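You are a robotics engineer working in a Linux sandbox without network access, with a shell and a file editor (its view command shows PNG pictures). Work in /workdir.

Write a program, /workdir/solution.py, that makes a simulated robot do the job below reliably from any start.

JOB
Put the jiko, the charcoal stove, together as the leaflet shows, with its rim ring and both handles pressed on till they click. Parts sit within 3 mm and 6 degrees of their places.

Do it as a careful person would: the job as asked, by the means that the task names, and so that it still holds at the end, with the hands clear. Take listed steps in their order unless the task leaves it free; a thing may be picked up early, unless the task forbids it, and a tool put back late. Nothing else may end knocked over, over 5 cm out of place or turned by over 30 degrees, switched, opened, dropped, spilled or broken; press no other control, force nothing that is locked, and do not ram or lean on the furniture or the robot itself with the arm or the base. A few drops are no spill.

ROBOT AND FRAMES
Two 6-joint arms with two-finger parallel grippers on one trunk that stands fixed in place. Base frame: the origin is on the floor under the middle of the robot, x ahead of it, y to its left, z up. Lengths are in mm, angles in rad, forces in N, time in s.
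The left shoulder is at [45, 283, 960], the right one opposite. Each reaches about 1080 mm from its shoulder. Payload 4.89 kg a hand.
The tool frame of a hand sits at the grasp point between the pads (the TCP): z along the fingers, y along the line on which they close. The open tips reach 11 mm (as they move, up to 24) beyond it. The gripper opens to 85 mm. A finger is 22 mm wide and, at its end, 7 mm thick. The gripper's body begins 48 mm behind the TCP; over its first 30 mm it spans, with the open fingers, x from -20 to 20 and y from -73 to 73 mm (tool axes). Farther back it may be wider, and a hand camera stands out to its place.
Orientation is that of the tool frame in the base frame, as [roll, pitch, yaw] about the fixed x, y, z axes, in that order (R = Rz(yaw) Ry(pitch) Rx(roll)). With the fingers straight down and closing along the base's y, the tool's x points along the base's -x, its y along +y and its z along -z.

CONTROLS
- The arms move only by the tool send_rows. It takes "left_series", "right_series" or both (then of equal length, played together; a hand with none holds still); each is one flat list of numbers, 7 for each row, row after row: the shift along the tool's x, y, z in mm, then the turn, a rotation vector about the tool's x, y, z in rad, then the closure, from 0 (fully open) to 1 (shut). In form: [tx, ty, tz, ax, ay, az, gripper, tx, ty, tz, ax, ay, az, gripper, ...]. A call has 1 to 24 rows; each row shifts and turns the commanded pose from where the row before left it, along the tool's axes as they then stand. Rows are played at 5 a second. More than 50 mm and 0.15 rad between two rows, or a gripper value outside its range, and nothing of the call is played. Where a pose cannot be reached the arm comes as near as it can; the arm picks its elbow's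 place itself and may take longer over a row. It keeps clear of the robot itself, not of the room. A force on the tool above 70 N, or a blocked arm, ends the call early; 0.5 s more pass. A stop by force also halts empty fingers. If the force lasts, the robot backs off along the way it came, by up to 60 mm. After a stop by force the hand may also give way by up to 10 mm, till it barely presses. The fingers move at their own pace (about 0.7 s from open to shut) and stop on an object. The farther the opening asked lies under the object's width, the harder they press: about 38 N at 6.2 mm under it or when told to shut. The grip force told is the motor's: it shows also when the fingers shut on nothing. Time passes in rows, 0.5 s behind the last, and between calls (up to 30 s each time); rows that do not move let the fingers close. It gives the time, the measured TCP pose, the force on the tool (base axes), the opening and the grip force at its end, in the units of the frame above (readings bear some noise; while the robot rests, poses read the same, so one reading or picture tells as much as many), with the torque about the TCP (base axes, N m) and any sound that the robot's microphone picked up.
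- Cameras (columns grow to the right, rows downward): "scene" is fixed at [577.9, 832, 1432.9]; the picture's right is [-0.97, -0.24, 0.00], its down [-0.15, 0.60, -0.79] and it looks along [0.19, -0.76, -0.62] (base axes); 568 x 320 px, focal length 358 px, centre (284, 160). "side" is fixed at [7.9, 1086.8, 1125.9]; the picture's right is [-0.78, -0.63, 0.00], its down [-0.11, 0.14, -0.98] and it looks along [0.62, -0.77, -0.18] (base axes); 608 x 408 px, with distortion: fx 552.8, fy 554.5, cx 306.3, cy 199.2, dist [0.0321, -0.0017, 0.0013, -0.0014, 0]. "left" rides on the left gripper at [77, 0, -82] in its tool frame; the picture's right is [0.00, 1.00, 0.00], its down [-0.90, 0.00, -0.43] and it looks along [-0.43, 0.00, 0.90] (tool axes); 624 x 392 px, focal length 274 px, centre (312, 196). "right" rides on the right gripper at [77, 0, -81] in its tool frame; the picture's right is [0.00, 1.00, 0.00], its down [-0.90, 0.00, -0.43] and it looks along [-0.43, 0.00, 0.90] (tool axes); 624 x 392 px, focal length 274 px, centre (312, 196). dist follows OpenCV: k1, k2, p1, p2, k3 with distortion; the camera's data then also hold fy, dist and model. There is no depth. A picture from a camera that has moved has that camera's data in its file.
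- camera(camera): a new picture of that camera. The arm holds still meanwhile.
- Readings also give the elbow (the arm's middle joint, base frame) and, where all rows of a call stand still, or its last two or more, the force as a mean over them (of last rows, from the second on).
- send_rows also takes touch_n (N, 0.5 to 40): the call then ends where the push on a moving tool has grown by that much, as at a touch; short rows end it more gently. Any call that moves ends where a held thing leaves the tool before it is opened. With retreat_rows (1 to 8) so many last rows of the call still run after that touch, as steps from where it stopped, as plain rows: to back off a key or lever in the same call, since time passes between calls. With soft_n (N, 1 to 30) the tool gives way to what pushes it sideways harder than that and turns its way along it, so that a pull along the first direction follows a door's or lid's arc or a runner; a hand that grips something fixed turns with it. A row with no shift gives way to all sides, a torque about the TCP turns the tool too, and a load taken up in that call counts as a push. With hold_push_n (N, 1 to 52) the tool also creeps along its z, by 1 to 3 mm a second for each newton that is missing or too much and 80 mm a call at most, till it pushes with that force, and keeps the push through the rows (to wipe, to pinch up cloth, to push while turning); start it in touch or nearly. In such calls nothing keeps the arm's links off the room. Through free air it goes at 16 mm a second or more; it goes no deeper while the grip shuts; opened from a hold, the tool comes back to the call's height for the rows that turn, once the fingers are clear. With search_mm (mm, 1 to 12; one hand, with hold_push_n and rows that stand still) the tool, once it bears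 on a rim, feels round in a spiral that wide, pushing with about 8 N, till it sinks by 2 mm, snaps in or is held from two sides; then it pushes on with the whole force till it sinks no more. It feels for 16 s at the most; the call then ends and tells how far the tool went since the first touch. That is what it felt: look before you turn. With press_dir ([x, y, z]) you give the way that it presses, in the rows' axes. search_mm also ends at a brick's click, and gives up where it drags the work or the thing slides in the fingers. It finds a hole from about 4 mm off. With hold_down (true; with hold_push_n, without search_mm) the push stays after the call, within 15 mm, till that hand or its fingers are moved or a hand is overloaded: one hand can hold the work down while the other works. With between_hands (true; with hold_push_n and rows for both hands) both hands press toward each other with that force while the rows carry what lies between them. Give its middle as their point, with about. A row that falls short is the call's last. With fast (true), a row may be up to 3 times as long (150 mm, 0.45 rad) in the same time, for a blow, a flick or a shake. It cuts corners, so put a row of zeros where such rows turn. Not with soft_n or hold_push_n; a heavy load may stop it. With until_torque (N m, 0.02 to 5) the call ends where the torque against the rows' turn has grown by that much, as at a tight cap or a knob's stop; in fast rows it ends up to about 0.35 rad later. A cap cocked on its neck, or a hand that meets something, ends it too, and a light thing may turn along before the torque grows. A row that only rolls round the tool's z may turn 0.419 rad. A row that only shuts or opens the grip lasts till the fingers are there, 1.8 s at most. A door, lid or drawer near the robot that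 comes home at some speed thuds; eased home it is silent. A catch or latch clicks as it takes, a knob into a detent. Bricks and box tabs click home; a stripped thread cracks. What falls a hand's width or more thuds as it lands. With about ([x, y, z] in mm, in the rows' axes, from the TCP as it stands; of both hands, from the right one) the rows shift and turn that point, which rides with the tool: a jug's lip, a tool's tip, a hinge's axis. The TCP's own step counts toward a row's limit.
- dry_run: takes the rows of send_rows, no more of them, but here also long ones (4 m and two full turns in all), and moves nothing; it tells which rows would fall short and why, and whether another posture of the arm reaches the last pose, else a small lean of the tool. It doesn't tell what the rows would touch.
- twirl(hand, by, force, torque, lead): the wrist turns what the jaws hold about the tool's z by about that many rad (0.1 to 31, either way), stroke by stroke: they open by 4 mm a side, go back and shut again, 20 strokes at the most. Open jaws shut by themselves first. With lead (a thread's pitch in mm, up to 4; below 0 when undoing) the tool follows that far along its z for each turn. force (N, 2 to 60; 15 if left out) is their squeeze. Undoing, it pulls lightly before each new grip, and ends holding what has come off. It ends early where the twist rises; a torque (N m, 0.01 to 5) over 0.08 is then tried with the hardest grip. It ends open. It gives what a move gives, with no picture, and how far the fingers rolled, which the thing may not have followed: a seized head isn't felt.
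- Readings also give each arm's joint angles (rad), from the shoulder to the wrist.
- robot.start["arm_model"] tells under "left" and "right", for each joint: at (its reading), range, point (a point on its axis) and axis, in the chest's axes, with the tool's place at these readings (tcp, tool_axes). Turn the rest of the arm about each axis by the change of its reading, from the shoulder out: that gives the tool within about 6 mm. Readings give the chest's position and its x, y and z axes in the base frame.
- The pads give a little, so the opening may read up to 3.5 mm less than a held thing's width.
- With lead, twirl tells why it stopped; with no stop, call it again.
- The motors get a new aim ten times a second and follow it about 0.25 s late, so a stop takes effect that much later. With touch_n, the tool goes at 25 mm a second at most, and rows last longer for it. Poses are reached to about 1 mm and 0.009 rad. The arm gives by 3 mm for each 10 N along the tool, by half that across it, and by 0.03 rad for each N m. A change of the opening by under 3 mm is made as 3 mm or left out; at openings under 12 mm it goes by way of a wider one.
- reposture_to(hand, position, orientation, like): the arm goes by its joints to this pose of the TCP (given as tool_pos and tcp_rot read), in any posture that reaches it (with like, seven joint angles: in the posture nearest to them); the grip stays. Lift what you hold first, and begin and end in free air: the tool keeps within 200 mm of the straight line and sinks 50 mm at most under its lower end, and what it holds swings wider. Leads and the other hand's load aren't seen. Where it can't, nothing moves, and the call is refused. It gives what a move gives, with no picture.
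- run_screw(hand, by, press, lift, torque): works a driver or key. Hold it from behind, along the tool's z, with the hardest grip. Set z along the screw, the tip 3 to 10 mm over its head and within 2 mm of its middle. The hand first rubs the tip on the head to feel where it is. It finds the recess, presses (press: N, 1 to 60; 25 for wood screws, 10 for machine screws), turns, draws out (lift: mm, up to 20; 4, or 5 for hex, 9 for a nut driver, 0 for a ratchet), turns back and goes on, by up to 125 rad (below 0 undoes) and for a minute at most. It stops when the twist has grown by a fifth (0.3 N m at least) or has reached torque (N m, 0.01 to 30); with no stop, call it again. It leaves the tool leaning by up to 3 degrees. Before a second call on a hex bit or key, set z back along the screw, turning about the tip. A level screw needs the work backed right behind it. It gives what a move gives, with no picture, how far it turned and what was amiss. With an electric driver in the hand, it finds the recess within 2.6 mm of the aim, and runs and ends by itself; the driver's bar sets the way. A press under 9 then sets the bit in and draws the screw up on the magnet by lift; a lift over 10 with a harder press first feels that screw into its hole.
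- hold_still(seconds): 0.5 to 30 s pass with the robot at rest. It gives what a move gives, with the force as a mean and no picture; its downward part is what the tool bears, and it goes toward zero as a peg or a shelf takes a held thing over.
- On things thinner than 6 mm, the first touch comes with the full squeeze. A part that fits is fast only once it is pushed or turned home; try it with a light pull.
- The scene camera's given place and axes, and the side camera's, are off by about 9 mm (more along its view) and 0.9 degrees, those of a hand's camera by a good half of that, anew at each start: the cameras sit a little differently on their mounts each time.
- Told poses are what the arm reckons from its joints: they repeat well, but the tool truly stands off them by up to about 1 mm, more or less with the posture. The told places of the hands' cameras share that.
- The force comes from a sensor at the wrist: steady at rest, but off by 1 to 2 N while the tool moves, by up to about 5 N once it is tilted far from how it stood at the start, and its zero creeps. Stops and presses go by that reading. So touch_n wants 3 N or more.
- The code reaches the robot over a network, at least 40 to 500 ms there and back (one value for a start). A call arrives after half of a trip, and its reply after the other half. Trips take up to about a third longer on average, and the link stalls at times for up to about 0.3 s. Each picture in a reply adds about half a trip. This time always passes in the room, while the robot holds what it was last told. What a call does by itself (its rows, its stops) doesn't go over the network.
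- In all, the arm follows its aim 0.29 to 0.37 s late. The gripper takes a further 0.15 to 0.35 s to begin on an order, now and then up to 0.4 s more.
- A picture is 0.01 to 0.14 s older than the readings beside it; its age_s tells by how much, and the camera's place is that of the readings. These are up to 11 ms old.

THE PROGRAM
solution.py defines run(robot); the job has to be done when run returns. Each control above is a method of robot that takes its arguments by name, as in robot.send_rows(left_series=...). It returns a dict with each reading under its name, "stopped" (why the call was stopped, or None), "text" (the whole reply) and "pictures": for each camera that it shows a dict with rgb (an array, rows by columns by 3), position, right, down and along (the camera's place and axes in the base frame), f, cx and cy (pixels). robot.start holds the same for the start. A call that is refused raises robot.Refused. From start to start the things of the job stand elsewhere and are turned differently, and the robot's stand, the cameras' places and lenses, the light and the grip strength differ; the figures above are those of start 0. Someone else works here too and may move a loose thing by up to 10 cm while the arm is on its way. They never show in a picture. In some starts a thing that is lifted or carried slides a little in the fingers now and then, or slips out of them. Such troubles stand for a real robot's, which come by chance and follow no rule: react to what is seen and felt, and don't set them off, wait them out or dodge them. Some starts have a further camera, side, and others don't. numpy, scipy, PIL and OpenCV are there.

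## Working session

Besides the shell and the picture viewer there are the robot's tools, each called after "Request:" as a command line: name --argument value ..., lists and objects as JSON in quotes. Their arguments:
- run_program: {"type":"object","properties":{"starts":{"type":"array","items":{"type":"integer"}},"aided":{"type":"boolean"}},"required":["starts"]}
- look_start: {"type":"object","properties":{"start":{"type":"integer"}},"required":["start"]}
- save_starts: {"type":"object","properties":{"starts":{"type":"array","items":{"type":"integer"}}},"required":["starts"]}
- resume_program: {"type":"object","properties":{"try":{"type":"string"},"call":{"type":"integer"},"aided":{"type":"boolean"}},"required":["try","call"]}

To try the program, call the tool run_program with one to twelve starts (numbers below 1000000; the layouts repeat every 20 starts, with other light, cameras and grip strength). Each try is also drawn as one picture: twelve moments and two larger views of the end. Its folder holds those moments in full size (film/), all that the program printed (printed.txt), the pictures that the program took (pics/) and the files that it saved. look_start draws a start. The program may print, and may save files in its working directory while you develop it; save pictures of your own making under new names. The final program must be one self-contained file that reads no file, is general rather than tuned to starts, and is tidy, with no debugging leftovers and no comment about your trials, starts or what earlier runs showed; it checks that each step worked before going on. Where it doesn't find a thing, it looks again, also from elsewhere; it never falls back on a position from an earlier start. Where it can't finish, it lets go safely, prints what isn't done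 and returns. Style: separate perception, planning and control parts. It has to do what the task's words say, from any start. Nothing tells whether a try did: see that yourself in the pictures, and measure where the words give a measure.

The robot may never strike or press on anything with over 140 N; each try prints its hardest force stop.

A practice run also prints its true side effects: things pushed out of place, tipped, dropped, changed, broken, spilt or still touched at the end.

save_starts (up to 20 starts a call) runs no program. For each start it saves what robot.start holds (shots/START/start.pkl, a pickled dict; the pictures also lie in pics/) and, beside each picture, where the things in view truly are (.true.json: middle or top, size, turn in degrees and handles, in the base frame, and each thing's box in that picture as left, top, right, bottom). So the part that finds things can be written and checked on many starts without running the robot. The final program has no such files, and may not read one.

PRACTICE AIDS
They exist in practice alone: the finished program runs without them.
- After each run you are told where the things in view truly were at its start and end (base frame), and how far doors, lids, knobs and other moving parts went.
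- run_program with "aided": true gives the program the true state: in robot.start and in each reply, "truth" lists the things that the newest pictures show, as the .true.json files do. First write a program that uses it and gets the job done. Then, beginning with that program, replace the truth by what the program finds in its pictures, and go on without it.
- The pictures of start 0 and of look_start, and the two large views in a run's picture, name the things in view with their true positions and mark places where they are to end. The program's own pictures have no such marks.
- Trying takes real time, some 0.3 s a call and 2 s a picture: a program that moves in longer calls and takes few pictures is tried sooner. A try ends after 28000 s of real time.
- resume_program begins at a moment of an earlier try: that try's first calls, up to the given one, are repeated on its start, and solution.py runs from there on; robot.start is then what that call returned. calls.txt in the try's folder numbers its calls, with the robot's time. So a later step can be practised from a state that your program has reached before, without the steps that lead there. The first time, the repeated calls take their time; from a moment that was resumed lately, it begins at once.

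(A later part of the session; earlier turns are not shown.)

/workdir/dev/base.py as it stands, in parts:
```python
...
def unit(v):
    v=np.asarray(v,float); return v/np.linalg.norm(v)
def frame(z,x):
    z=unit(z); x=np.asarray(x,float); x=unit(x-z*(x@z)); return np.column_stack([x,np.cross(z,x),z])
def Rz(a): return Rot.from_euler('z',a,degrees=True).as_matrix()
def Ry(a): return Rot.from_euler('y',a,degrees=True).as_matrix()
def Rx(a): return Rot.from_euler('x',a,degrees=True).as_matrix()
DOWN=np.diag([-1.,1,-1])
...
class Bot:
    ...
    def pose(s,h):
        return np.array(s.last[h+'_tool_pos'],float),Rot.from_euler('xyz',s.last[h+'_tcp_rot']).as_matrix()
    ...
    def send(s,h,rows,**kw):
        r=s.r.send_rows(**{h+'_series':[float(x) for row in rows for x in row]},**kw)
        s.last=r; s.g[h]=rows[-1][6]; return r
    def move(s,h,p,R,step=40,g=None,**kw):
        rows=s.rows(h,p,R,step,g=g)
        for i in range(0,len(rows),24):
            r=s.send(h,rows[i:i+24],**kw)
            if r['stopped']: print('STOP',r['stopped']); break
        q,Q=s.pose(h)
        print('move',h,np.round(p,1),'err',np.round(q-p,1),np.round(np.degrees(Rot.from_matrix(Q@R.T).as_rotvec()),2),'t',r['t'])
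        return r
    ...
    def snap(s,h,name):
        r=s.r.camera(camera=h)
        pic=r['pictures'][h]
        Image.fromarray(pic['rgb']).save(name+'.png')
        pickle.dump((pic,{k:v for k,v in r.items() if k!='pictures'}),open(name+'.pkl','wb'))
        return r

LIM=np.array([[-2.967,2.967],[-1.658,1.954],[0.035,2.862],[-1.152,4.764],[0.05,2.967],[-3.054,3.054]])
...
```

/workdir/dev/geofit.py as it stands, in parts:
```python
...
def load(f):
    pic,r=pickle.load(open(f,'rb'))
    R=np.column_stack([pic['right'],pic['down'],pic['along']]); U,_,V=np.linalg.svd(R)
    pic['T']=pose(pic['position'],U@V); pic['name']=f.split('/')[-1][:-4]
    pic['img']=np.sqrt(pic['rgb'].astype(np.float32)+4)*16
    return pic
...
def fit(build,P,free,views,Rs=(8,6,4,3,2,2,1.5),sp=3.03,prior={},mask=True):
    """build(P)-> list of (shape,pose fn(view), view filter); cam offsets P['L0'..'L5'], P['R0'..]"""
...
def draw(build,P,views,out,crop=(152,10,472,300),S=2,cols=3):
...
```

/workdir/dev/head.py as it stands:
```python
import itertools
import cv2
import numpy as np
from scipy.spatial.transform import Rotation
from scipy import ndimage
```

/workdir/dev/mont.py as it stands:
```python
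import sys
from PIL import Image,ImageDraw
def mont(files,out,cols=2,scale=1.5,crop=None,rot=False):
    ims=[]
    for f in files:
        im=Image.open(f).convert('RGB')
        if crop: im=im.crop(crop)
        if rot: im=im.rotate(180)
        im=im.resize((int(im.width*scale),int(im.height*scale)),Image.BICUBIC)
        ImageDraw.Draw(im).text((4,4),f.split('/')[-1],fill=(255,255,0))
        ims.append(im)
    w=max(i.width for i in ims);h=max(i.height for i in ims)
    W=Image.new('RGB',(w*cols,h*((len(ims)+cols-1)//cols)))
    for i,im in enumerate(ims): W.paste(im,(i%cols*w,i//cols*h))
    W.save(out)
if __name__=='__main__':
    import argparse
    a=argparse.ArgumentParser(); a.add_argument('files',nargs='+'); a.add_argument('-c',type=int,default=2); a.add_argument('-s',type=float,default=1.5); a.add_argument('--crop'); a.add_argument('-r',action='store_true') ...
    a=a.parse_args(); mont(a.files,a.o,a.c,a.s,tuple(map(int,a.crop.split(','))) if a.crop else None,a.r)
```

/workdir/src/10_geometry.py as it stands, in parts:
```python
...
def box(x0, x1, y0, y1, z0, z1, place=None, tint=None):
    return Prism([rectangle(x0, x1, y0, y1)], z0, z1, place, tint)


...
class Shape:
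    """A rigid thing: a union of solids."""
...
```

Request:
run_program --starts '[1]' --aided true

```text
start 1: the program ran to its end; ended at 95 s after 59 calls; force stops 0; side effects: none; picture: runs/004_start1/film.png
truly, at the start (base frame, mm): jiko body middle [776.0, 44.0, 799.0], turned -97.0 degrees; ash pan middle [850.0, -442.0, 766.0], turned -160.0 degrees; clay liner middle [817.0, -228.0, 786.0], turned -85.0 degrees; iron grate middle [665.0, -211.0, 764.0], turned -85.0 degrees; pot rest middle [651.0, 431.0, 781.0], turned -83.0 degrees; pot rest middle [661.0, 344.0, 781.0], turned -83.0 degrees; pot rest middle [671.0, 258.0, 781.0], turned -83.0 degrees; rim ring middle [789.0, 420.0, 763.0], turned 0.0 degrees; wooden handle middle [629.0, -308.0, 756.0], turned 110.0 degrees; wooden handle middle [719.0, -381.0, 756.0], turned -70.0 degrees; liner board middle [771.0, -278.0, 756.0], turned -85.0 degrees; rim board middle [780.0, 362.0, 756.0], turned -83.0 degrees
truly, at the end (base frame, mm): jiko body middle [761.0, 85.0, 799.0], turned -85.0 degrees; ash pan middle [850.0, -442.0, 766.0], turned -160.0 degrees; clay liner middle [816.0, -225.0, 786.0], turned -84.0 degrees; iron grate middle [665.0, -211.0, 764.0], turned -85.0 degrees; pot rest middle [651.0, 431.0, 781.0], turned -83.0 degrees; pot rest middle [661.0, 344.0, 781.0], turned -83.0 degrees; pot rest middle [671.0, 258.0, 781.0], turned -83.0 degrees; rim ring middle [789.0, 420.0, 763.0], turned 0.0 degrees; wooden handle middle [629.0, -308.0, 756.0], turned 110.0 degrees; wooden handle middle [719.0, -381.0, 756.0], turned -70.0 degrees; liner board middle [771.0, -278.0, 756.0], turned -85.0 degrees
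move right [ 817.  -340.1  921.3] err [-0.7 -0.5 -0.4] [ 0.07 -0.11 -0.21] t 81.2
move right [ 650  -60 1000] err [0.7 0.7 0.6] [0.05 0.11 0.04] t 86.8
move left [ 650  -40 1100] err [-0.7 -0.9  0.4] [ 0.15 -0.15 -0.11] t 90.0
move left [ 675  -74 1060] err [ 0.2  0.6 -0.2] [-0.16  0.36 -0.11] t 91.2
    left [675.2, -73.4, 1059.8] F [-0.1, 0.2, -0.4] T [-0.03, -0.02, -0.01] w 33.8 0.1 None []
523]
right_force: [0.7, 1.7, -2.6]
right_wrist_torque: [0.26, -0.09, -0.02]
right_width: 20.5
right_gripper_force: 0.1
right_joint angles: [0.035, 0.806, 0.0, 1.892, 4.271, 0.56, -1.567]
right_elbow: [365.9, -401.9, 1254.1]
left joints allow a turn about the tool's z of: [2.967, -2.967]
chest position: [0.1, -0.2, 960.0]
chest axes: [[1.0, 0.0, -0.0001], [0.0, 1.0, 0.0001], [0.0001, -0.0001, 1.0]]
move left [ 675  -74 1030] err [ 0.  -0.1  0.4] [ 0.01 -0.4   0.4 ] t 92.2
    left [675.0, -74.1, 1030.4] F [-0.1, -0.1, -0.1] T [0.02, -0.02, 0.0] w 33.8 0.1 None []
9, 0.002, -0.523]
right_force: [0.3, 2.2, -2.7]
right_wrist_torque: [0.26, -0.08, -0.11]
right_width: 20.5
right_gripper_force: 0.0
right_joint angles: [0.035, 0.806, 0.0, 1.892, 4.271, 0.559, -1.567]
right_elbow: [365.9, -401.9, 1254.1]
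left joints allow a turn about the tool's z of: [2.967, -2.967]
chest position: [0.0, -0.1, 960.0]
chest axes: [[1.0, 0.0, 0.0], [0.0, 1.0, 0.0], [0.0, 0.0, 1.0]]
move left [ 675  -74 1010] err [ 0.1 -0.3 -0.3] [ 0.29  0.1  -0.11] t 93.2
    left [675.1, -74.3, 1009.7] F [0.1, 0.1, 0.0] T [-0.02, 0.01, 0.02] w 33.8 0.1 None []
69, 0.002, -0.523]
right_force: [0.6, 2.3, -2.6]
right_wrist_torque: [0.25, -0.08, -0.08]
right_width: 20.5
right_gripper_force: 0.0
right_joint angles: [0.035, 0.806, 0.0, 1.892, 4.271, 0.56, -1.567]
right_elbow: [365.9, -401.9, 1254.1]
left joints allow a turn about the tool's z of: [2.967, -2.967]
chest position: [0.0, -0.1, 960.0]
chest axes: [[1.0, 0.0, 0.0], [0.0, 1.0, 0.0], [0.0, 0.0, 1.0]]
move left [ 675  -74 1000] err [0.6 0.6 0.8] [-0.21  0.39 -0.06] t 94.2
    left [675.6, -73.4, 1000.8] F [-0.4, -0.2, 0.6] T [-0.03, 0.03, 0.02] w 34.6 0.7 None []
569, 0.002, -0.523]
right_force: [1.0, 2.6, -3.6]
right_wrist_torque: [0.3, -0.09, -0.06]
right_width: 20.1
right_gripper_force: 0.0
right_joint angles: [0.035, 0.806, 0.0, 1.89, 4.273, 0.559, -1.566]
right_elbow: [365.9, -401.9, 1254.1]
left joints allow a turn about the tool's z of: [2.967, -2.967]
chest position: [0.0, -0.1, 960.0]
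chest axes: [[1.0, 0.0, 0.0], [0.0, 1.0, 0.0], [0.0, 0.0, 1.0]]
```

```bash
cd /workdir/runs/004_start1; head -62 printed.txt | cut -c1-220; python3 ../../dev/mont.py fl0.png fl40.png fl80.png fl100.png inholeL.png linerR.png inhole2.png liner.png nearS.png -c 3 -s 1
```

```text
move right [ 560 -400 1100] err [-0.5  0.2  0.1] [ 0.21 -0.11  0.02] t 2.0
move left [680 200 950] err [-0.3 -0.4 -0.4] [-0.08  0.13  0.05] t 4.0
    left [679.8, 199.6, 949.6] F [-0.6, -0.4, 0.1] T [-0.04, -0.04, 0.07] w 85.1 0.0 None []
    left [679.8, 199.7, 949.5] F [-0.7, -0.3, 0.0] T [-0.05, -0.05, 0.07] w 68.4 0.0 None []
    left [679.8, 199.6, 949.5] F [-0.7, 0.0, 0.1] T [-0.09, -0.06, 0.06] w 51.3 0.0 None []
    left [679.8, 199.7, 949.5] F [-0.6, -0.1, 0.0] T [-0.08, -0.05, 0.06] w 34.6 0.0 None []
    left [679.8, 199.7, 949.5] F [-0.7, -0.1, 0.1] T [-0.08, -0.05, 0.06] w 17.1 0.2 None []
    left [679.8, 199.6, 949.5] F [-0.7, -0.4, 0.0] T [-0.04, -0.06, 0.08] w 8.7 0.0 None []
    left [679.8, 199.7, 949.5] F [-0.8, -0.2, 0.2] T [-0.06, -0.06, 0.07] w 0.0 29.5 None []
    left [679.8, 199.7, 949.5] F [-0.8, 0.0, 0.0] T [-0.09, -0.06, 0.05] w 33.8 0.0 None []
move left [769.   45.7 950. ] err [-0.8  0.   0.1] [ 0.36 -0.16 -0.02] t 22.3
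STOP stopped in row 10 (left hand): the force on the tool changed by as much as was asked; the commanded pose now lies on the row's line, as far along as the tool got
move left [769.   45.7 805. ] err [ 0.5 -0.8 12.3] [-0.09  0.01  0.09] t 28.8
    left [769.5, 44.9, 817.3] F [0.1, 0.9, 1.0] T [-0.05, 0.0, 0.01] w 33.8 0.6 stopped in row 10 (left hand): the force on the tool changed by as much as was asked; the commanded pose now lies on the row's line, as far 
    left [769.5, 44.9, 817.3] F [0.0, 0.2, 0.4] T [-0.02, 0.01, 0.02] w 38.0 0.0 None []
    left [769.5, 44.9, 817.0] F [0.1, 0.6, -0.7] T [-0.06, 0.03, 0.02] w 42.9 0.1 None []
    left [769.9, 44.9, 816.4] F [0.2, 0.6, -1.8] T [-0.06, 0.05, 0.0] w 46.7 0.2 None []
    left [769.9, 44.9, 816.3] F [0.0, 0.4, -3.1] T [-0.03, 0.06, -0.03] w 52.1 0.1 None []
move left [729.   95.7 805. ] err [ 5.8 -6.3 12.5] [ 0.52 -0.75 -0.31] t 39.0
    left [734.8, 89.4, 817.5] F [14.3, -18.4, 18.9] T [0.58, 0.17, -0.12] w 51.7 0.0 None []
move left [729.   95.7 805. ] err [ 5.2  5.6 13.2] [ 1.3   1.35 -1.89] t 41.4
    left [734.2, 101.3, 818.2] F [29.6, -4.2, 41.8] T [1.25, 1.39, -1.3] w 51.7 0.0 None []
[{'name': 'jiko body', 'centre': [761.0, 85.0, 799.0], 'size': [267.0, 223.0, 118.0], 'yaw': -85.0, 'tilt': 0, 'foot_top_z': [740.0, 858.0]}]
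    left [727.6, 109.0, 821.5] F [-0.2, 21.7, 56.6] T [0.94, 0.86, -0.44] w 29.6 13.5 None []
move left [ 729.    95.7 1000. ] err [ -4.1  -1.6 -27.8] [-1.88  0.26  0.54] t 49.7
move left [ 600  400 1000] err [-1.2  0.3 -1.2] [-0.09 -0.11  0.21] t 52.2
    right [559.6, -399.5, 1100.1] F [0.1, 0.2, 0.1] T [-0.05, -0.01, 0.0] w 85.1 0.1 None []
    right [559.6, -399.5, 1100.1] F [-0.1, 0.5, -0.1] T [-0.08, -0.05, -0.01] w 51.3 0.0 None []
    right [559.6, -399.5, 1100.1] F [0.0, 0.5, -0.2] T [-0.08, -0.04, 0.0] w 17.1 0.0 None []
    right [559.6, -399.5, 1100.1] F [0.1, 0.4, -0.3] T [-0.07, -0.02, 0.0] w 0.0 26.6 None []
    right [559.6, -399.5, 1100.1] F [-0.2, -0.1, -0.2] T [0.0, -0.06, -0.01] w 38.0 0.0 None []
move right [ 817.  -328.   883.1] err [-0.4  0.2 -0.6] [ 0.01 -0.11 -0.21] t 65.3
move right [ 817.  -304.   806.8] err [-0.2 -0.   0.3] [ 0.01 -0.11  0.32] t 69.2
    right [816.8, -304.0, 807.1] F [-0.2, 0.6, -0.7] T [-0.07, -0.04, -0.01] w 38.0 0.0 None []
    right [817.5, -304.7, 806.4] F [2.3, -1.2, -1.1] T [-0.11, 0.08, -0.19] w 14.8 35.5 None []
move right [ 817.  -304.   846.8] err [-0.4  0.3  1.2] [-0.11 -0.    0.32] t 73.2
    right [816.7, -303.6, 847.8] F [0.0, 0.8, -7.6] T [-0.59, 0.02, -0.01] w 14.8 35.6 None []
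    right [816.7, -303.6, 847.8] F [0.0, 0.8, -7.6] T [-0.59, 0.02, -0.01] w 14.8 35.6 None []
[{'name': 'clay liner', 'centre': [815.0, -225.0, 827.0], 'size': [175.0, 175.0, 75.0], 'yaw': -84.0, 'tilt': 1, 'foot_top_z': [789.0, 866.0]}]
STOP stopped in row 5 (right hand): the force on the tool changed by as much as was asked; the commanded pose now lies on the row's line, as far along as the tool got
move right [ 817.  -304.   803.8] err [0.7 0.6 2.9] [0.12 0.   0.32] t 78.0
    right [817.7, -303.4, 806.7] F [-0.1, 0.7, -6.9] T [-0.53, 0.02, 0.04] w 14.8 35.9 stopped in row 5 (right hand): the force on the tool changed by as much as was asked; the commanded pose now lies on the row's line, 
t: 78.0
left_tool_pos: [599.2, 399.8, 998.8]
left_tcp_rot: [3.139, 0.0, -3.136]
left_force: [-0.2, 0.2, -0.1]
left_wrist_torque: [-0.04, -0.03, 0.01]
left_width: 25.1
left_gripper_force: 0.1
left_joint angles: [-0.213, 0.133, 0.0, 1.805, 1.939, 1.573, -0.208]
left_elbow: [117.2, 425.1, 1381.0]
right_tool_pos: [817.7, -303.4, 806.7]
right_tcp_rot: [2.834, 0.0, -3.136]
right_force: [-0.1, 0.7, -6.9]
right_wrist_torque: [-0.53, 0.02, 0.04]
right_width: 14.8
right_gripper_force: 35.9
right_joint angles: [-0.12, 0.829, 0.0, 1.292, 2.082, 1.267, -0.131]
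right_elbow: [372.0, -450.1, 1247.0]
right joints allow a turn about the tool's z of: [3.142, -2.793]
chest position: [0.2, -0.1, 960.0]
chest axes: [[1.0, 0.0, -0.0002], [0.0, 1.0, 0.0], [0.0002, 0.0, 1.0]]
```

View /workdir/m.png

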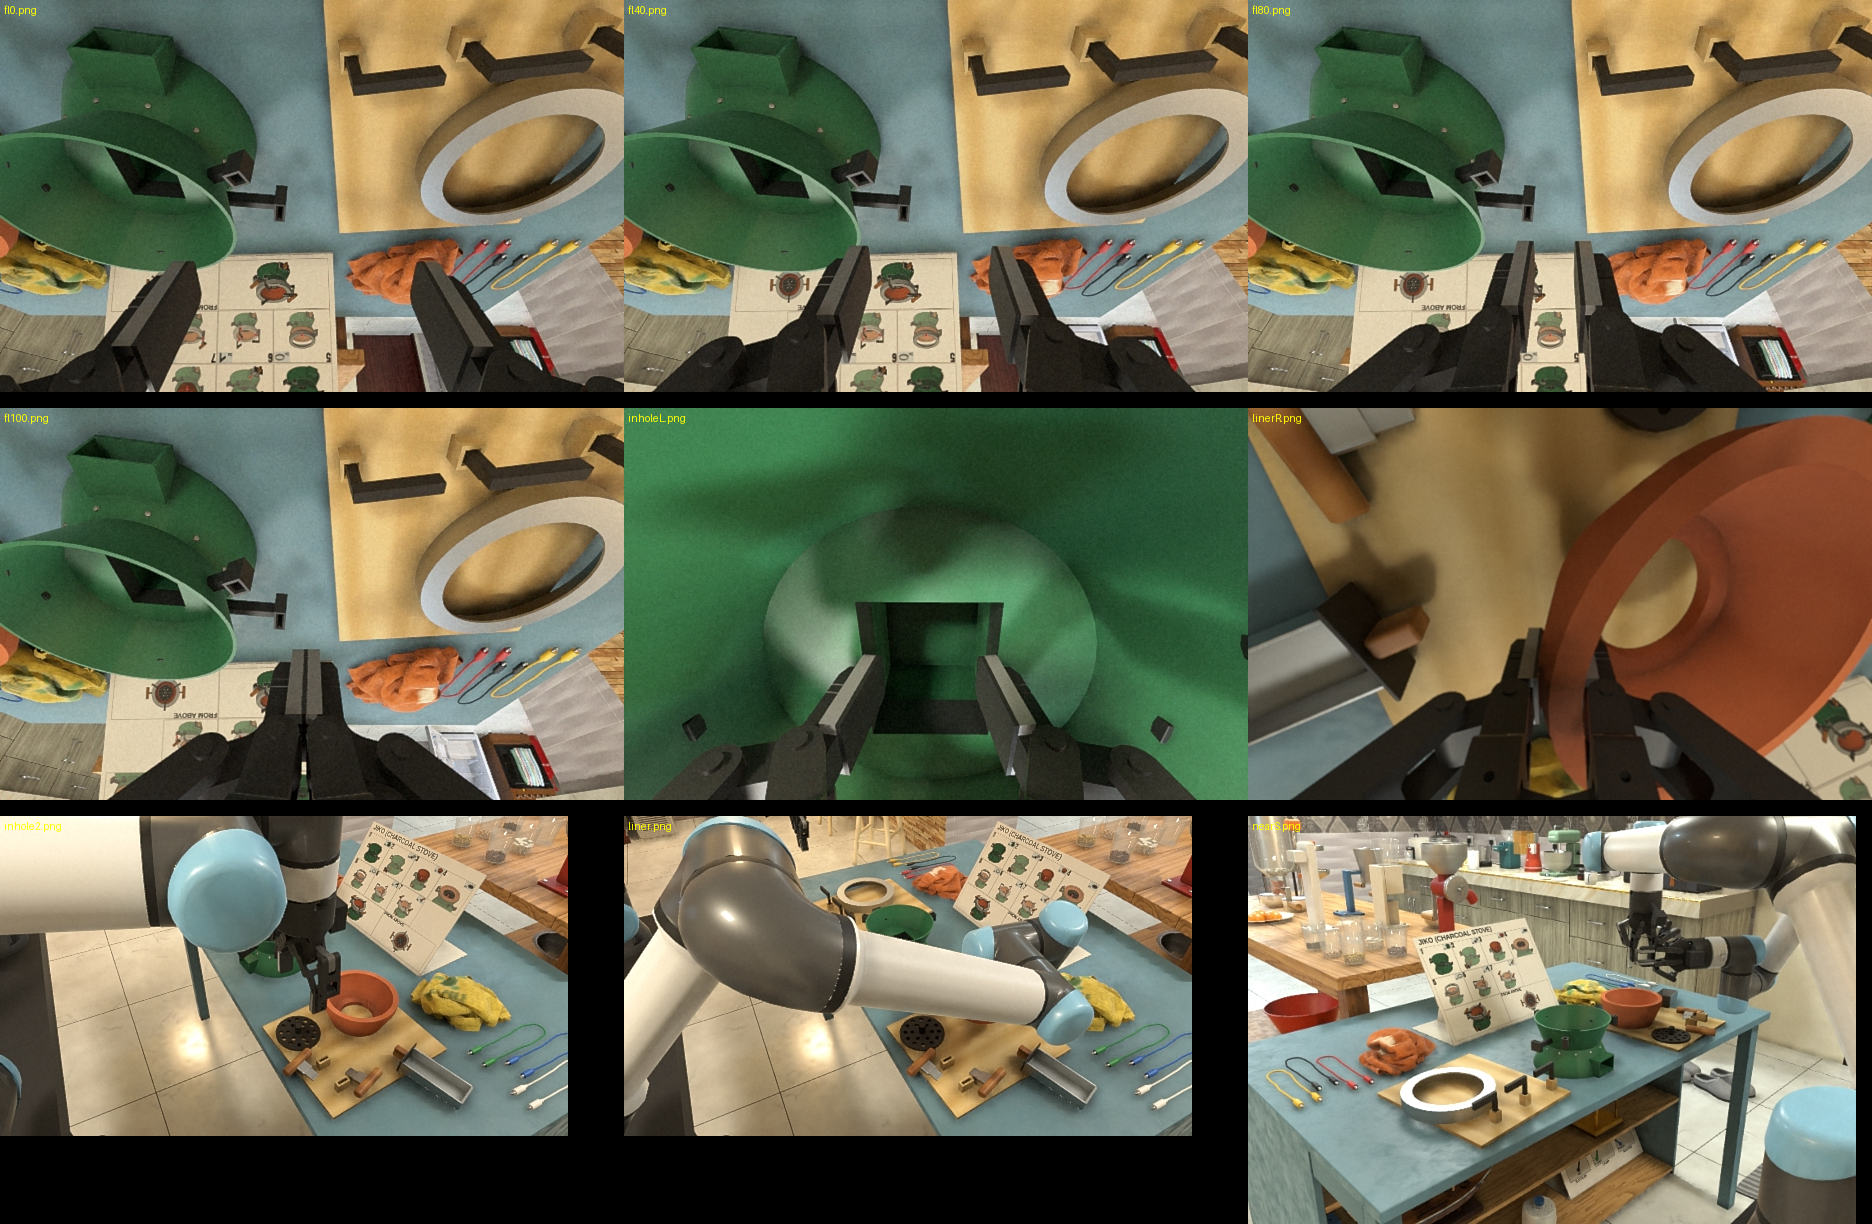

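```bash
cd /workdir && python3 - <<'E'
s=open('dev/base.py').read()
s=s.replace("pickle.dump((pic,{k:v for k,v in r.items() if k!='pictures'})","pickle.dump((pic,{k:v for k,v in s.last.items() if k!='pictures'})")
s=s.replace("        return r\n\nLIM","""        p,R=s.pose(h) if h in s.g else (0,0)
        if h in s.g: print('mount',h,np.round(R.T@(pic['position']-p),2),np.round(R.T@pic['along'],4),np.round(R.T@pic['right'],4))
        return r
def brief(r,h):
    print('   ',h,r[h+'_tool_pos'],'F',r[h+'_force'],'T',r[h+'_wrist_torque'],'w',r[h+'_width'],r[h+'_gripper_force'],(r['stopped'] or '')[:70],[ (k,r[k]) for k in r if 'left' not in k and 'right' not in k and k not in('text','truth','pictures','t','stopped','chest position','chest axes')])

LIM""")
open('dev/base.py','w').write(s)
E
cat > dev/e4.py <<'E'
def run(robot):
    b=Bot(robot)
    def grip(h,g,n=3): r=b.send(h,[[0]*6+[g]]*n); brief(r,h); return r
    b.move('right',[560,-400,1100],DOWN); grip('right',0); b.snap('right','r0')
    b.move('right',[760,-300,900],Rz(70)@Ry(-25)@DOWN); grip('right',0); b.snap('right','r1')
    b.move('right',[560,-400,1100],DOWN)
    h='left'
    b.move('left',[680,200,950],Ry(-25)@DOWN); grip(h,0); b.snap(h,'l0')
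    for g in(.2,.4,.6,.8,.9,1):
        grip('left',g); b.snap('left','fl%d'%(g*100))
    c=np.array([769,45.7,858.])
    grip(h,.65)
    out=np.array([np.cos(2.9),np.sin(2.9),0]); a=np.radians(21.3); z=unit(-out*np.sin(a)+[0,0,-np.cos(a)])
    R=frame(z,[0,1,0]); p=c+out*91.5+z*12
    b.move(h,p-z*80,R); grip(h,.65); b.snap(h,'l1'); brief(b.move(h,p,R,step=15,touch_n=8),h)
    grip(h,1,5)
    b.move(h,p+[0,0,25],R,step=8); grip(h,1)
    r=b.snap('scene','s1'); print([t for t in r['truth'] if t['name']=='jiko body']); b.snap(h,'l2')
    c2=c+[70,20,0]; p2=c2+Rz(-45)@(p-c); R2=Rz(-45)@R
    b.move(h,p2+[0,0,25],R2,step=15); grip(h,1)
    r=b.snap('scene','s2'); print([t for t in r['truth'] if t['name']=='jiko body'])
    brief(b.move(h,p2,R2,step=8),h)
    grip(h,.65)
    b.move(h,p2-R2[:,2]*120,R2); grip(h,.65); b.snap(h,'l3')
    b.move(h,[600,300,1050],DOWN)
E
cat dev/base.py dev/e4.py > solution.py
```

```text
(no output)
```

Request:
run_program --starts '[1]' --aided true

```text
start 1: the program ran to its end; ended at 62 s after 41 calls; force stops 0; side effects: none; picture: runs/005_start1/film.png
truly, at the start (base frame, mm): jiko body middle [776.0, 44.0, 799.0], turned -97.0 degrees; ash pan middle [850.0, -442.0, 766.0], turned -160.0 degrees; clay liner middle [817.0, -228.0, 786.0], turned -85.0 degrees; iron grate middle [665.0, -211.0, 764.0], turned -85.0 degrees; pot rest middle [651.0, 431.0, 781.0], turned -83.0 degrees; pot rest middle [661.0, 344.0, 781.0], turned -83.0 degrees; pot rest middle [671.0, 258.0, 781.0], turned -83.0 degrees; rim ring middle [789.0, 420.0, 763.0], turned 0.0 degrees; wooden handle middle [629.0, -308.0, 756.0], turned 110.0 degrees; wooden handle middle [719.0, -381.0, 756.0], turned -70.0 degrees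; liner board middle [771.0, -278.0, 756.0], turned -85.0 degrees; rim board middle [780.0, 362.0, 756.0], turned -83.0 degrees
truly, at the end (base frame, mm): jiko body middle [861.0, 76.0, 799.0], turned -125.0 degrees; ash pan middle [850.0, -442.0, 766.0], turned -160.0 degrees; clay liner middle [817.0, -228.0, 786.0], turned -85.0 degrees; iron grate middle [665.0, -211.0, 764.0], turned -85.0 degrees; pot rest middle [651.0, 431.0, 781.0], turned -83.0 degrees; pot rest middle [661.0, 344.0, 781.0], turned -83.0 degrees; pot rest middle [671.0, 258.0, 781.0], turned -83.0 degrees; rim ring middle [789.0, 420.0, 763.0], turned 0.0 degrees; wooden handle middle [629.0, -308.0, 756.0], turned 110.0 degrees; wooden handle middle [719.0, -381.0, 756.0], turned -70.0 degrees; rim board middle [780.0, 362.0, 756.0], turned -83.0 degrees; liner board middle [771.0, -278.0, 756.0], turned -85.0 degrees
ft [ 77.17   0.74 -81.65] [-4.296e-01 -7.000e-04  9.030e-01] [3.e-04 1.e+00 8.e-04]
    left [679.4, 200.1, 950.0] F [-0.5, -0.3, 0.2] T [-0.06, -0.01, 0.06] w 17.1 0.0  []
mount left [ 77.17   0.74 -81.65] [-4.296e-01 -7.000e-04  9.030e-01] [3.e-04 1.e+00 8.e-04]
    left [679.4, 200.1, 950.0] F [-0.6, -0.2, 0.1] T [-0.07, -0.04, 0.07] w 8.7 0.1  []
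mount left [ 77.17   0.74 -81.65] [-4.296e-01 -7.000e-04  9.030e-01] [3.e-04 1.e+00 8.e-04]
    left [679.4, 200.1, 950.0] F [-0.4, -0.2, 0.0] T [-0.06, -0.02, 0.06] w 0.0 29.1  []
mount left [ 77.17   0.74 -81.65] [-4.296e-01 -7.000e-04  9.030e-01] [3.e-04 1.e+00 8.e-04]
    left [679.4, 200.1, 950.0] F [-0.6, -0.2, 0.1] T [-0.06, -0.03, 0.06] w 30.0 0.2  []
move left [656.2  73.5 921.4] err [-0.3 -0.1 -0.6] [-0.21  0.04 -0.11] t 33.4
    left [656.0, 73.7, 921.0] F [-0.1, 0.3, 0.0] T [-0.1, 0.02, 0.04] w 30.0 0.1  []
mount left [ 77.7    0.12 -81.91] [-0.4305 -0.      0.9027] [-5.e-04  1.e+00 -2.e-04]
move left [684.4  66.5 846.8] err [ 0.4 -0.1  0.1] [ 0.25 -0.09 -0.16] t 39.1
    left [684.8, 66.4, 846.9] F [-0.5, -0.1, 0.0] T [-0.05, -0.02, 0.06] w 30.0 0.1  []
    left [685.4, 66.2, 847.4] F [2.3, -0.2, 1.1] T [0.21, 0.25, -0.64] w 8.7 35.9  []
move left [684.4  66.5 871.8] err [-0.3  0.8 -3.7] [0.   2.09 1.27] t 43.2
    left [683.5, 66.9, 871.0] F [0.7, 0.5, -17.6] T [0.09, 1.22, 0.11] w 7.2 36.0  []
[{'name': 'jiko body', 'centre': [771.0, 68.0, 811.0], 'size': [267.0, 223.0, 118.0], 'yaw': -79.0, 'tilt': 8, 'foot_top_z': [731.0, 891.0]}]
mount left [ 78.09  -0.97 -81.52] [-0.4315  0.0014  0.9021] [-0.0013  1.     -0.0022]
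move left [793.9 140.3 871.8] err [-0.4  0.1  0.3] [ 1.06 -0.84 -0.16] t 47.8
    left [793.5, 140.5, 872.0] F [-1.0, 0.2, -15.8] T [0.83, 0.79, 0.05] w 7.6 36.0  []
[{'name': 'jiko body', 'centre': [856.0, 80.0, 811.0], 'size': [267.0, 223.0, 118.0], 'yaw': -125.0, 'tilt': 8, 'foot_top_z': [736.0, 885.0]}]
move left [793.9 140.3 846.8] err [-0.7 -1.1  4.1] [ 0.22 -0.85  0.12] t 51.1
    left [793.2, 139.2, 850.9] F [-6.9, 1.3, -7.9] T [0.93, 0.38, 0.04] w 4.2 33.4  []
    left [792.9, 139.1, 851.1] F [0.0, 0.1, -0.2] T [-0.04, 0.0, 0.04] w 30.0 0.0  []
move left [771.4 177.6 958.6] err [ 4.4  2.7 -3.6] [-1.26  1.23 -0.31] t 55.3
    left [775.8, 180.2, 955.0] F [-0.1, 0.0, -0.4] T [-0.02, 0.0, 0.05] w 30.0 0.2  []
mount left [ 77.15  -0.42 -81.66] [-4.302e-01  1.000e-04  9.027e-01] [-4.e-04  1.e+00 -3.e-04]
move left [ 600  300 1050] err [-0.3  0.3 -0.6] [-0.09  0.11  0.09] t 61.8
```

```bash
cd /workdir/runs/005_start1; cat printed.txt | cut -c1-220 | head -50
```

```text
move right [ 560 -400 1100] err [-0.1  0.3  0.3] [ 0.21 -0.11  0.02] t 1.9
    right [559.9, -399.6, 1100.4] F [-0.1, 0.3, 0.0] T [-0.04, -0.01, 0.01] w 85.1 0.0  []
mount right [ 77.2   -1.12 -81.5 ] [-4.294e-01  9.000e-04  9.031e-01] [-4.0e-04  1.0e+00 -1.1e-03]
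move right [ 760 -300  900] err [-0.2 -0.3 -0.4] [-0.17  0.09 -0.17] t 6.8
    right [759.8, -300.4, 899.7] F [-0.5, 0.8, -1.5] T [-0.06, -0.06, -0.05] w 85.1 0.1  []
mount right [ 77.97  -0.17 -81.65] [-4.310e-01 -8.000e-04  9.024e-01] [-9.e-04  1.e+00  5.e-04]
move right [ 560 -400 1100] err [ 0.4 -1.4  0. ] [ 0.32 -0.11  0.21] t 11.6
move left [680 200 950] err [-0.5 -0.1  0.6] [-0.08  0.02  0.11] t 13.5
    left [679.4, 200.1, 950.0] F [-0.6, -0.1, 0.2] T [-0.08, -0.03, 0.05] w 85.1 0.0  []
mount left [ 77.08   0.74 -81.61] [-4.296e-01 -6.000e-04  9.030e-01] [3.e-04 1.e+00 8.e-04]
    left [679.4, 200.1, 950.0] F [-0.6, -0.1, 0.1] T [-0.07, -0.02, 0.06] w 68.4 0.1  []
mount left [ 77.17   0.74 -81.65] [-4.296e-01 -7.000e-04  9.030e-01] [3.e-04 1.e+00 8.e-04]
    left [679.4, 200.1, 950.0] F [-0.7, 0.0, 0.1] T [-0.09, -0.04, 0.05] w 51.3 0.1  []
mount left [ 77.17   0.74 -81.65] [-4.296e-01 -7.000e-04  9.030e-01] [3.e-04 1.e+00 8.e-04]
    left [679.4, 200.1, 950.0] F [-0.6, -0.1, 0.1] T [-0.07, -0.04, 0.06] w 34.6 0.1  []
mount left [ 77.17   0.74 -81.65] [-4.296e-01 -7.000e-04  9.030e-01] [3.e-04 1.e+00 8.e-04]
    left [679.4, 200.1, 950.0] F [-0.5, -0.3, 0.2] T [-0.06, -0.01, 0.06] w 17.1 0.0  []
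mount left [ 77.17   0.74 -81.65] [-4.296e-01 -7.000e-04  9.030e-01] [3.e-04 1.e+00 8.e-04]
    left [679.4, 200.1, 950.0] F [-0.6, -0.2, 0.1] T [-0.07, -0.04, 0.07] w 8.7 0.1  []
mount left [ 77.17   0.74 -81.65] [-4.296e-01 -7.000e-04  9.030e-01] [3.e-04 1.e+00 8.e-04]
    left [679.4, 200.1, 950.0] F [-0.4, -0.2, 0.0] T [-0.06, -0.02, 0.06] w 0.0 29.1  []
mount left [ 77.17   0.74 -81.65] [-4.296e-01 -7.000e-04  9.030e-01] [3.e-04 1.e+00 8.e-04]
    left [679.4, 200.1, 950.0] F [-0.6, -0.2, 0.1] T [-0.06, -0.03, 0.06] w 30.0 0.2  []
move left [656.2  73.5 921.4] err [-0.3 -0.1 -0.6] [-0.21  0.04 -0.11] t 33.4
    left [656.0, 73.7, 921.0] F [-0.1, 0.3, 0.0] T [-0.1, 0.02, 0.04] w 30.0 0.1  []
mount left [ 77.7    0.12 -81.91] [-0.4305 -0.      0.9027] [-5.e-04  1.e+00 -2.e-04]
move left [684.4  66.5 846.8] err [ 0.4 -0.1  0.1] [ 0.25 -0.09 -0.16] t 39.1
    left [684.8, 66.4, 846.9] F [-0.5, -0.1, 0.0] T [-0.05, -0.02, 0.06] w 30.0 0.1  []
    left [685.4, 66.2, 847.4] F [2.3, -0.2, 1.1] T [0.21, 0.25, -0.64] w 8.7 35.9  []
move left [684.4  66.5 871.8] err [-0.3  0.8 -3.7] [0.   2.09 1.27] t 43.2
    left [683.5, 66.9, 871.0] F [0.7, 0.5, -17.6] T [0.09, 1.22, 0.11] w 7.2 36.0  []
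[{'name': 'jiko body', 'centre': [771.0, 68.0, 811.0], 'size': [267.0, 223.0, 118.0], 'yaw': -79.0, 'tilt': 8, 'foot_top_z': [731.0, 891.0]}]
mount left [ 78.09  -0.97 -81.52] [-0.4315  0.0014  0.9021] [-0.0013  1.     -0.0022]
move left [793.9 140.3 871.8] err [-0.4  0.1  0.3] [ 1.06 -0.84 -0.16] t 47.8
    left [793.5, 140.5, 872.0] F [-1.0, 0.2, -15.8] T [0.83, 0.79, 0.05] w 7.6 36.0  []
[{'name': 'jiko body', 'centre': [856.0, 80.0, 811.0], 'size': [267.0, 223.0, 118.0], 'yaw': -125.0, 'tilt': 8, 'foot_top_z': [736.0, 885.0]}]
move left [793.9 140.3 846.8] err [-0.7 -1.1  4.1] [ 0.22 -0.85  0.12] t 51.1
    left [793.2, 139.2, 850.9] F [-6.9, 1.3, -7.9] T [0.93, 0.38, 0.04] w 4.2 33.4  []
    left [792.9, 139.1, 851.1] F [0.0, 0.1, -0.2] T [-0.04, 0.0, 0.04] w 30.0 0.0  []
move left [771.4 177.6 958.6] err [ 4.4  2.7 -3.6] [-1.26  1.23 -0.31] t 55.3
    left [775.8, 180.2, 955.0] F [-0.1, 0.0, -0.4] T [-0.02, 0.0, 0.05] w 30.0 0.2  []
mount left [ 77.15  -0.42 -81.66] [-4.302e-01  1.000e-04  9.027e-01] [-4.e-04  1.e+00 -3.e-04]
move left [ 600  300 1050] err [-0.3  0.3 -0.6] [-0.09  0.11  0.09] t 61.8
```

```bash
cd /workdir && cat > dev/g6.py <<'E'
exec(open('/workdir/dev/geofit.py').read())
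from types import SimpleNamespace as NS
P0=pickle.load(open('dev/P2.pkl','rb')); cams=[h+str(i) for h in 'LR' for i in range(6)]; C={c:P0[c] for c in cams}
MOUNT=pose((77,0,-81.6),np.column_stack([[0,1,0],[-0.9027,0,-0.4302],[-0.4302,0,0.9027]]))
vs=[]
for n in 'l0 fl20 fl40 fl60 fl80 fl90 r0 r1'.split():
    v=load(f'runs/005_start1/{n}.pkl'); v['hand']='R' if n[0]=='r' else 'L'; v['T']=MOUNT
    v['w']=pickle.load(open(f'runs/005_start1/{n}.pkl','rb'))[1][('right' if n[0]=='r' else 'left')+'_width']; vs.append(v)
def ext(w): return np.sqrt(57.5**2-(37-(85.4-w)/2)**2)-44
def build(P):
    p=NS(**P); out=[]
    for v in vs:
        t=p.tip+ext(v['w']); y=v['w']/2+p.dy
        out.append((Shape(box(-p.hw,p.hw,y,y+p.th,t-p.L,t),box(-p.hw,p.hw,-y-p.th,-y,t-p.L,t)),lambda v:np.eye(4),[v['name']]))
    return out
P=dict(C,tip=11,dy=0,hw=11,th=7,L=37.5)
draw(build,P,[vs[0],vs[2],vs[4],vs[6]],'/workdir/t1.png',crop=(62,222,562,392),S=3,cols=1)
fit(build,P,['tip','dy','hw','th','L','L0','R0'],vs,Rs=(6,4,3,2,2),sp=1.03)
fit(build,P,['tip','dy','hw','th','L']+cams,vs,Rs=(3,2,2),sp=1.03,prior={c:(1 if int(c[1])<3 else .2) for c in cams})
draw(build,P,[vs[0],vs[2],vs[4],vs[6]],'/workdir/t2.png',crop=(62,222,562,392),S=3,cols=1)
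im=Image.open('t2.png'); im.point(lambda x:int(255*(x/255)**.6)).save('m.png')
E
python3 dev/g6.py
```

```text
rms 0.2525891280514649 inl 0.7786088257292446 2994
tip=11.21(0.08), dy=0.23(0.01), hw=10.96(0.02), th=6.67(0.02), L=37.07(0.08), L0=2.18(0.01), R0=0.51(0.02)
rms 0.22570180898447575 inl 0.8626126126126126 2994
tip=10.61(0.71), dy=0.08(0.02), hw=10.85(0.02), th=6.65(0.02), L=37.08(0.07), L0=2.29(0.08), L1=-2.17(0.32), L2=7.42(0.63), L3=0.77(0.13), L4=0.11(0.07), L5=-0.24(0.05), R0=0.39(0.17), R1=5.00(0.33), R2=-2.19(0.63), R3=-0.10(0.15), R4=0.10(0.13), R5=-0.32(0.07)
```

View /workdir/m.png

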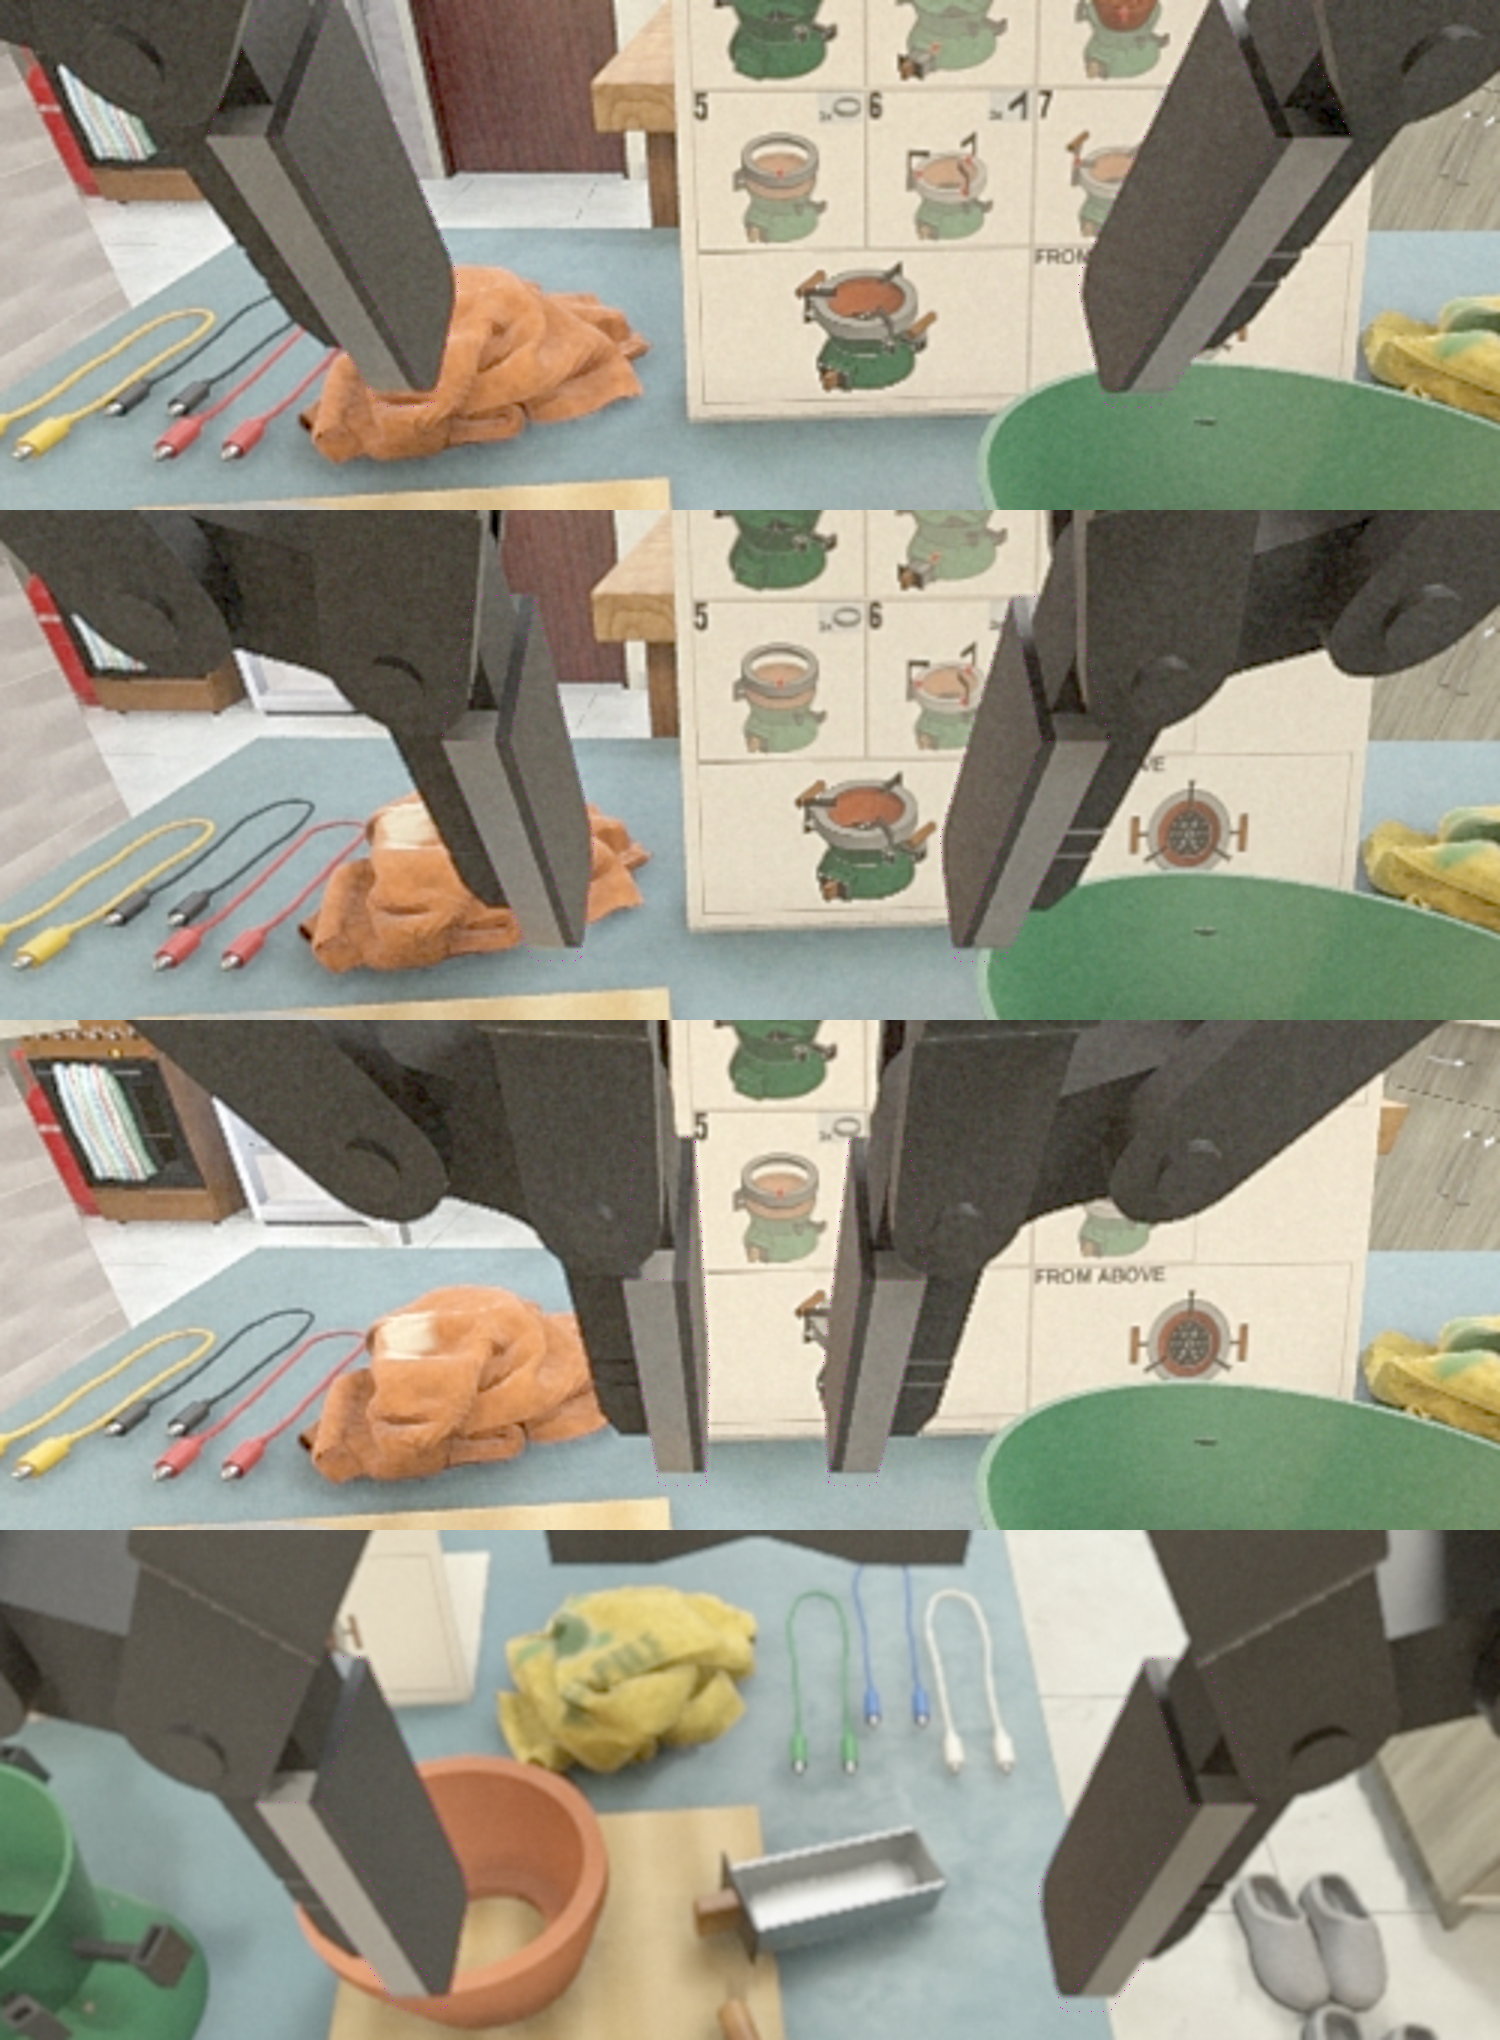

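```bash
cd /workdir && cat > dev/e5.py <<'E'
def H(p=(0,0,0),R=np.eye(3)):
    T=np.eye(4);T[:3,:3]=R;T[:3,3]=p;return T
def run(robot):
    b=Bot(robot)
    def grip(h,g,n=3): r=b.send(h,[[0]*6+[g]]*n); brief(r,h); return r
    def go(h,T,**k): r=b.move(h,T[:3,3],T[:3,:3],**k); (k and brief(r,h)); return r
    def fine(h,T):
        go(h,T)
        for i in range(2): go(h,T)
    def up(T,d): return H((0,0,d))@T
    def tru(n): print([(t['centre'],t['yaw'],t['tilt']) for t in robot.camera(camera='scene')['truth'] if t['name']==n])
    B=H((769.1,44.8,740),Rz(-96.6))
    h='right'
    b.move('left',[560,400,1050],DOWN)
    pan=H((850,-442,766))@H(R=Rz(-160)@Rx(-5))@H((0,-51.5,-19))@H((-.48,-1.35,-.14),Rot.from_rotvec([.0075,.0437,.008]).as_matrix())
    pan=H((0,-.9,0))@pan
    z=np.array([0,np.sin(.35),-np.cos(.35)]); G=H(np.array([0,-16,8])-z*23.5,frame(z,[0,-1,0]))
    grip(h,.62); go(h,up(pan@G,120)); fine(h,up(pan@G,40)); go(h,pan@G,step=10,touch_n=8); grip(h,1,4)
    go(h,up(pan@G,40),step=10); grip(h,1); b.snap(h,'pan_a')
    go(h,up(pan@G,130))
    goal=B@H((0,-105,5))
    pre=goal@H((0,-145,1))@G
    go(h,up(pre,150)); fine(h,pre); b.snap(h,'pan_b'); tru('ash pan')
    for y in(-125,-90,-40,-10,3):
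        r=go(h,goal@H((0,y,1))@G,step=10,touch_n=10)
        if r['stopped']: break
    grip(h,.62); tru('ash pan'); tru('jiko body')
    go(h,goal@G@H((0,0,-60))); go(h,up(goal@G@H((0,0,-60)),130))
    # liner
    a=np.radians(17.5); z=np.array([0,np.sin(a),-np.cos(a)]); G=H(np.array([0,-81.4,75])+z*6,frame(z,[-1,0,0]))
    L=H((817,-228,749)); grip(h,.6); go(h,up(L@G,100)); go(h,L@G@H((0,0,-40))); go(h,L@G,step=10,touch_n=8); grip(h,1,4)
    go(h,up(L@G,130),step=20); goal=H((769.1,44.8,799.5))
    go(h,up(goal@G,80),step=25); fine(h,up(goal@G,15)); tru('clay liner'); go(h,up(goal@G,-4),step=5,touch_n=7); grip(h,1); tru('clay liner'); grip(h,.7)
    go(h,goal@G@H((0,0,-50))); tru('clay liner'); go(h,up(goal@G,100))
    # grate
    G=H((0,0,9+23.5),DOWN); L=H((665.5,-211.3,749)); grip(h,.6); go(h,up(L@G,180)); fine(h,up(L@G,30)); go(h,L@G,step=10,touch_n=8); grip(h,1,4)
    go(h,up(L@G,150)); goal=H((769.1,44.8,811.5)); go(h,up(goal@G,90)); fine(h,up(goal@G,15)); go(h,up(goal@G,-4),step=5,touch_n=4); grip(h,.7); b.snap(h,'grate_a')
    go(h,up(goal@G,120)); tru('iron grate'); b.move(h,[600,-350,1000],DOWN)
    # ring
    h='left'; G=H((0,85.5,28-12+22.5),DOWN); L=H((789,420,749)); grip(h,.5); go(h,up(L@G,100)); fine(h,up(L@G,30)); go(h,L@G,step=10,touch_n=8); grip(h,1,4)
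    go(h,up(L@G,150),step=20); grip(h,1); b.snap(h,'ring_a'); goal=H((769.1,44.8,849.5)); go(h,up(goal@G,50)); fine(h,up(goal@G,30)); tru('rim ring'); b.snap(h,'ring_b')
    go(h,up(goal@G,-3),step=4,touch_n=6); tru('rim ring'); grip(h,1); grip(h,.66); tru('rim ring')
    go(h,up(goal@G,50)); grip(h,1)
    for az in(90,270):
        T=H(np.array([769.1,44.8,877.5+24])+Rz(az)@[85,0,0],DOWN)
        go(h,up(T,20)); r=go(h,up(T,-2),step=4,touch_n=4)
        for i in range(6):
            r=b.send(h,[[0,0,2,0,0,0,1]]*1); brief(r,h)
            if r[h+'_force'][2]>35: break
        tru('rim ring'); go(h,up(T,20))
    go(h,up(T,100)); b.snap('scene','end')
E
cat dev/base.py dev/e5.py > solution.py
```

```text
(no output)
```

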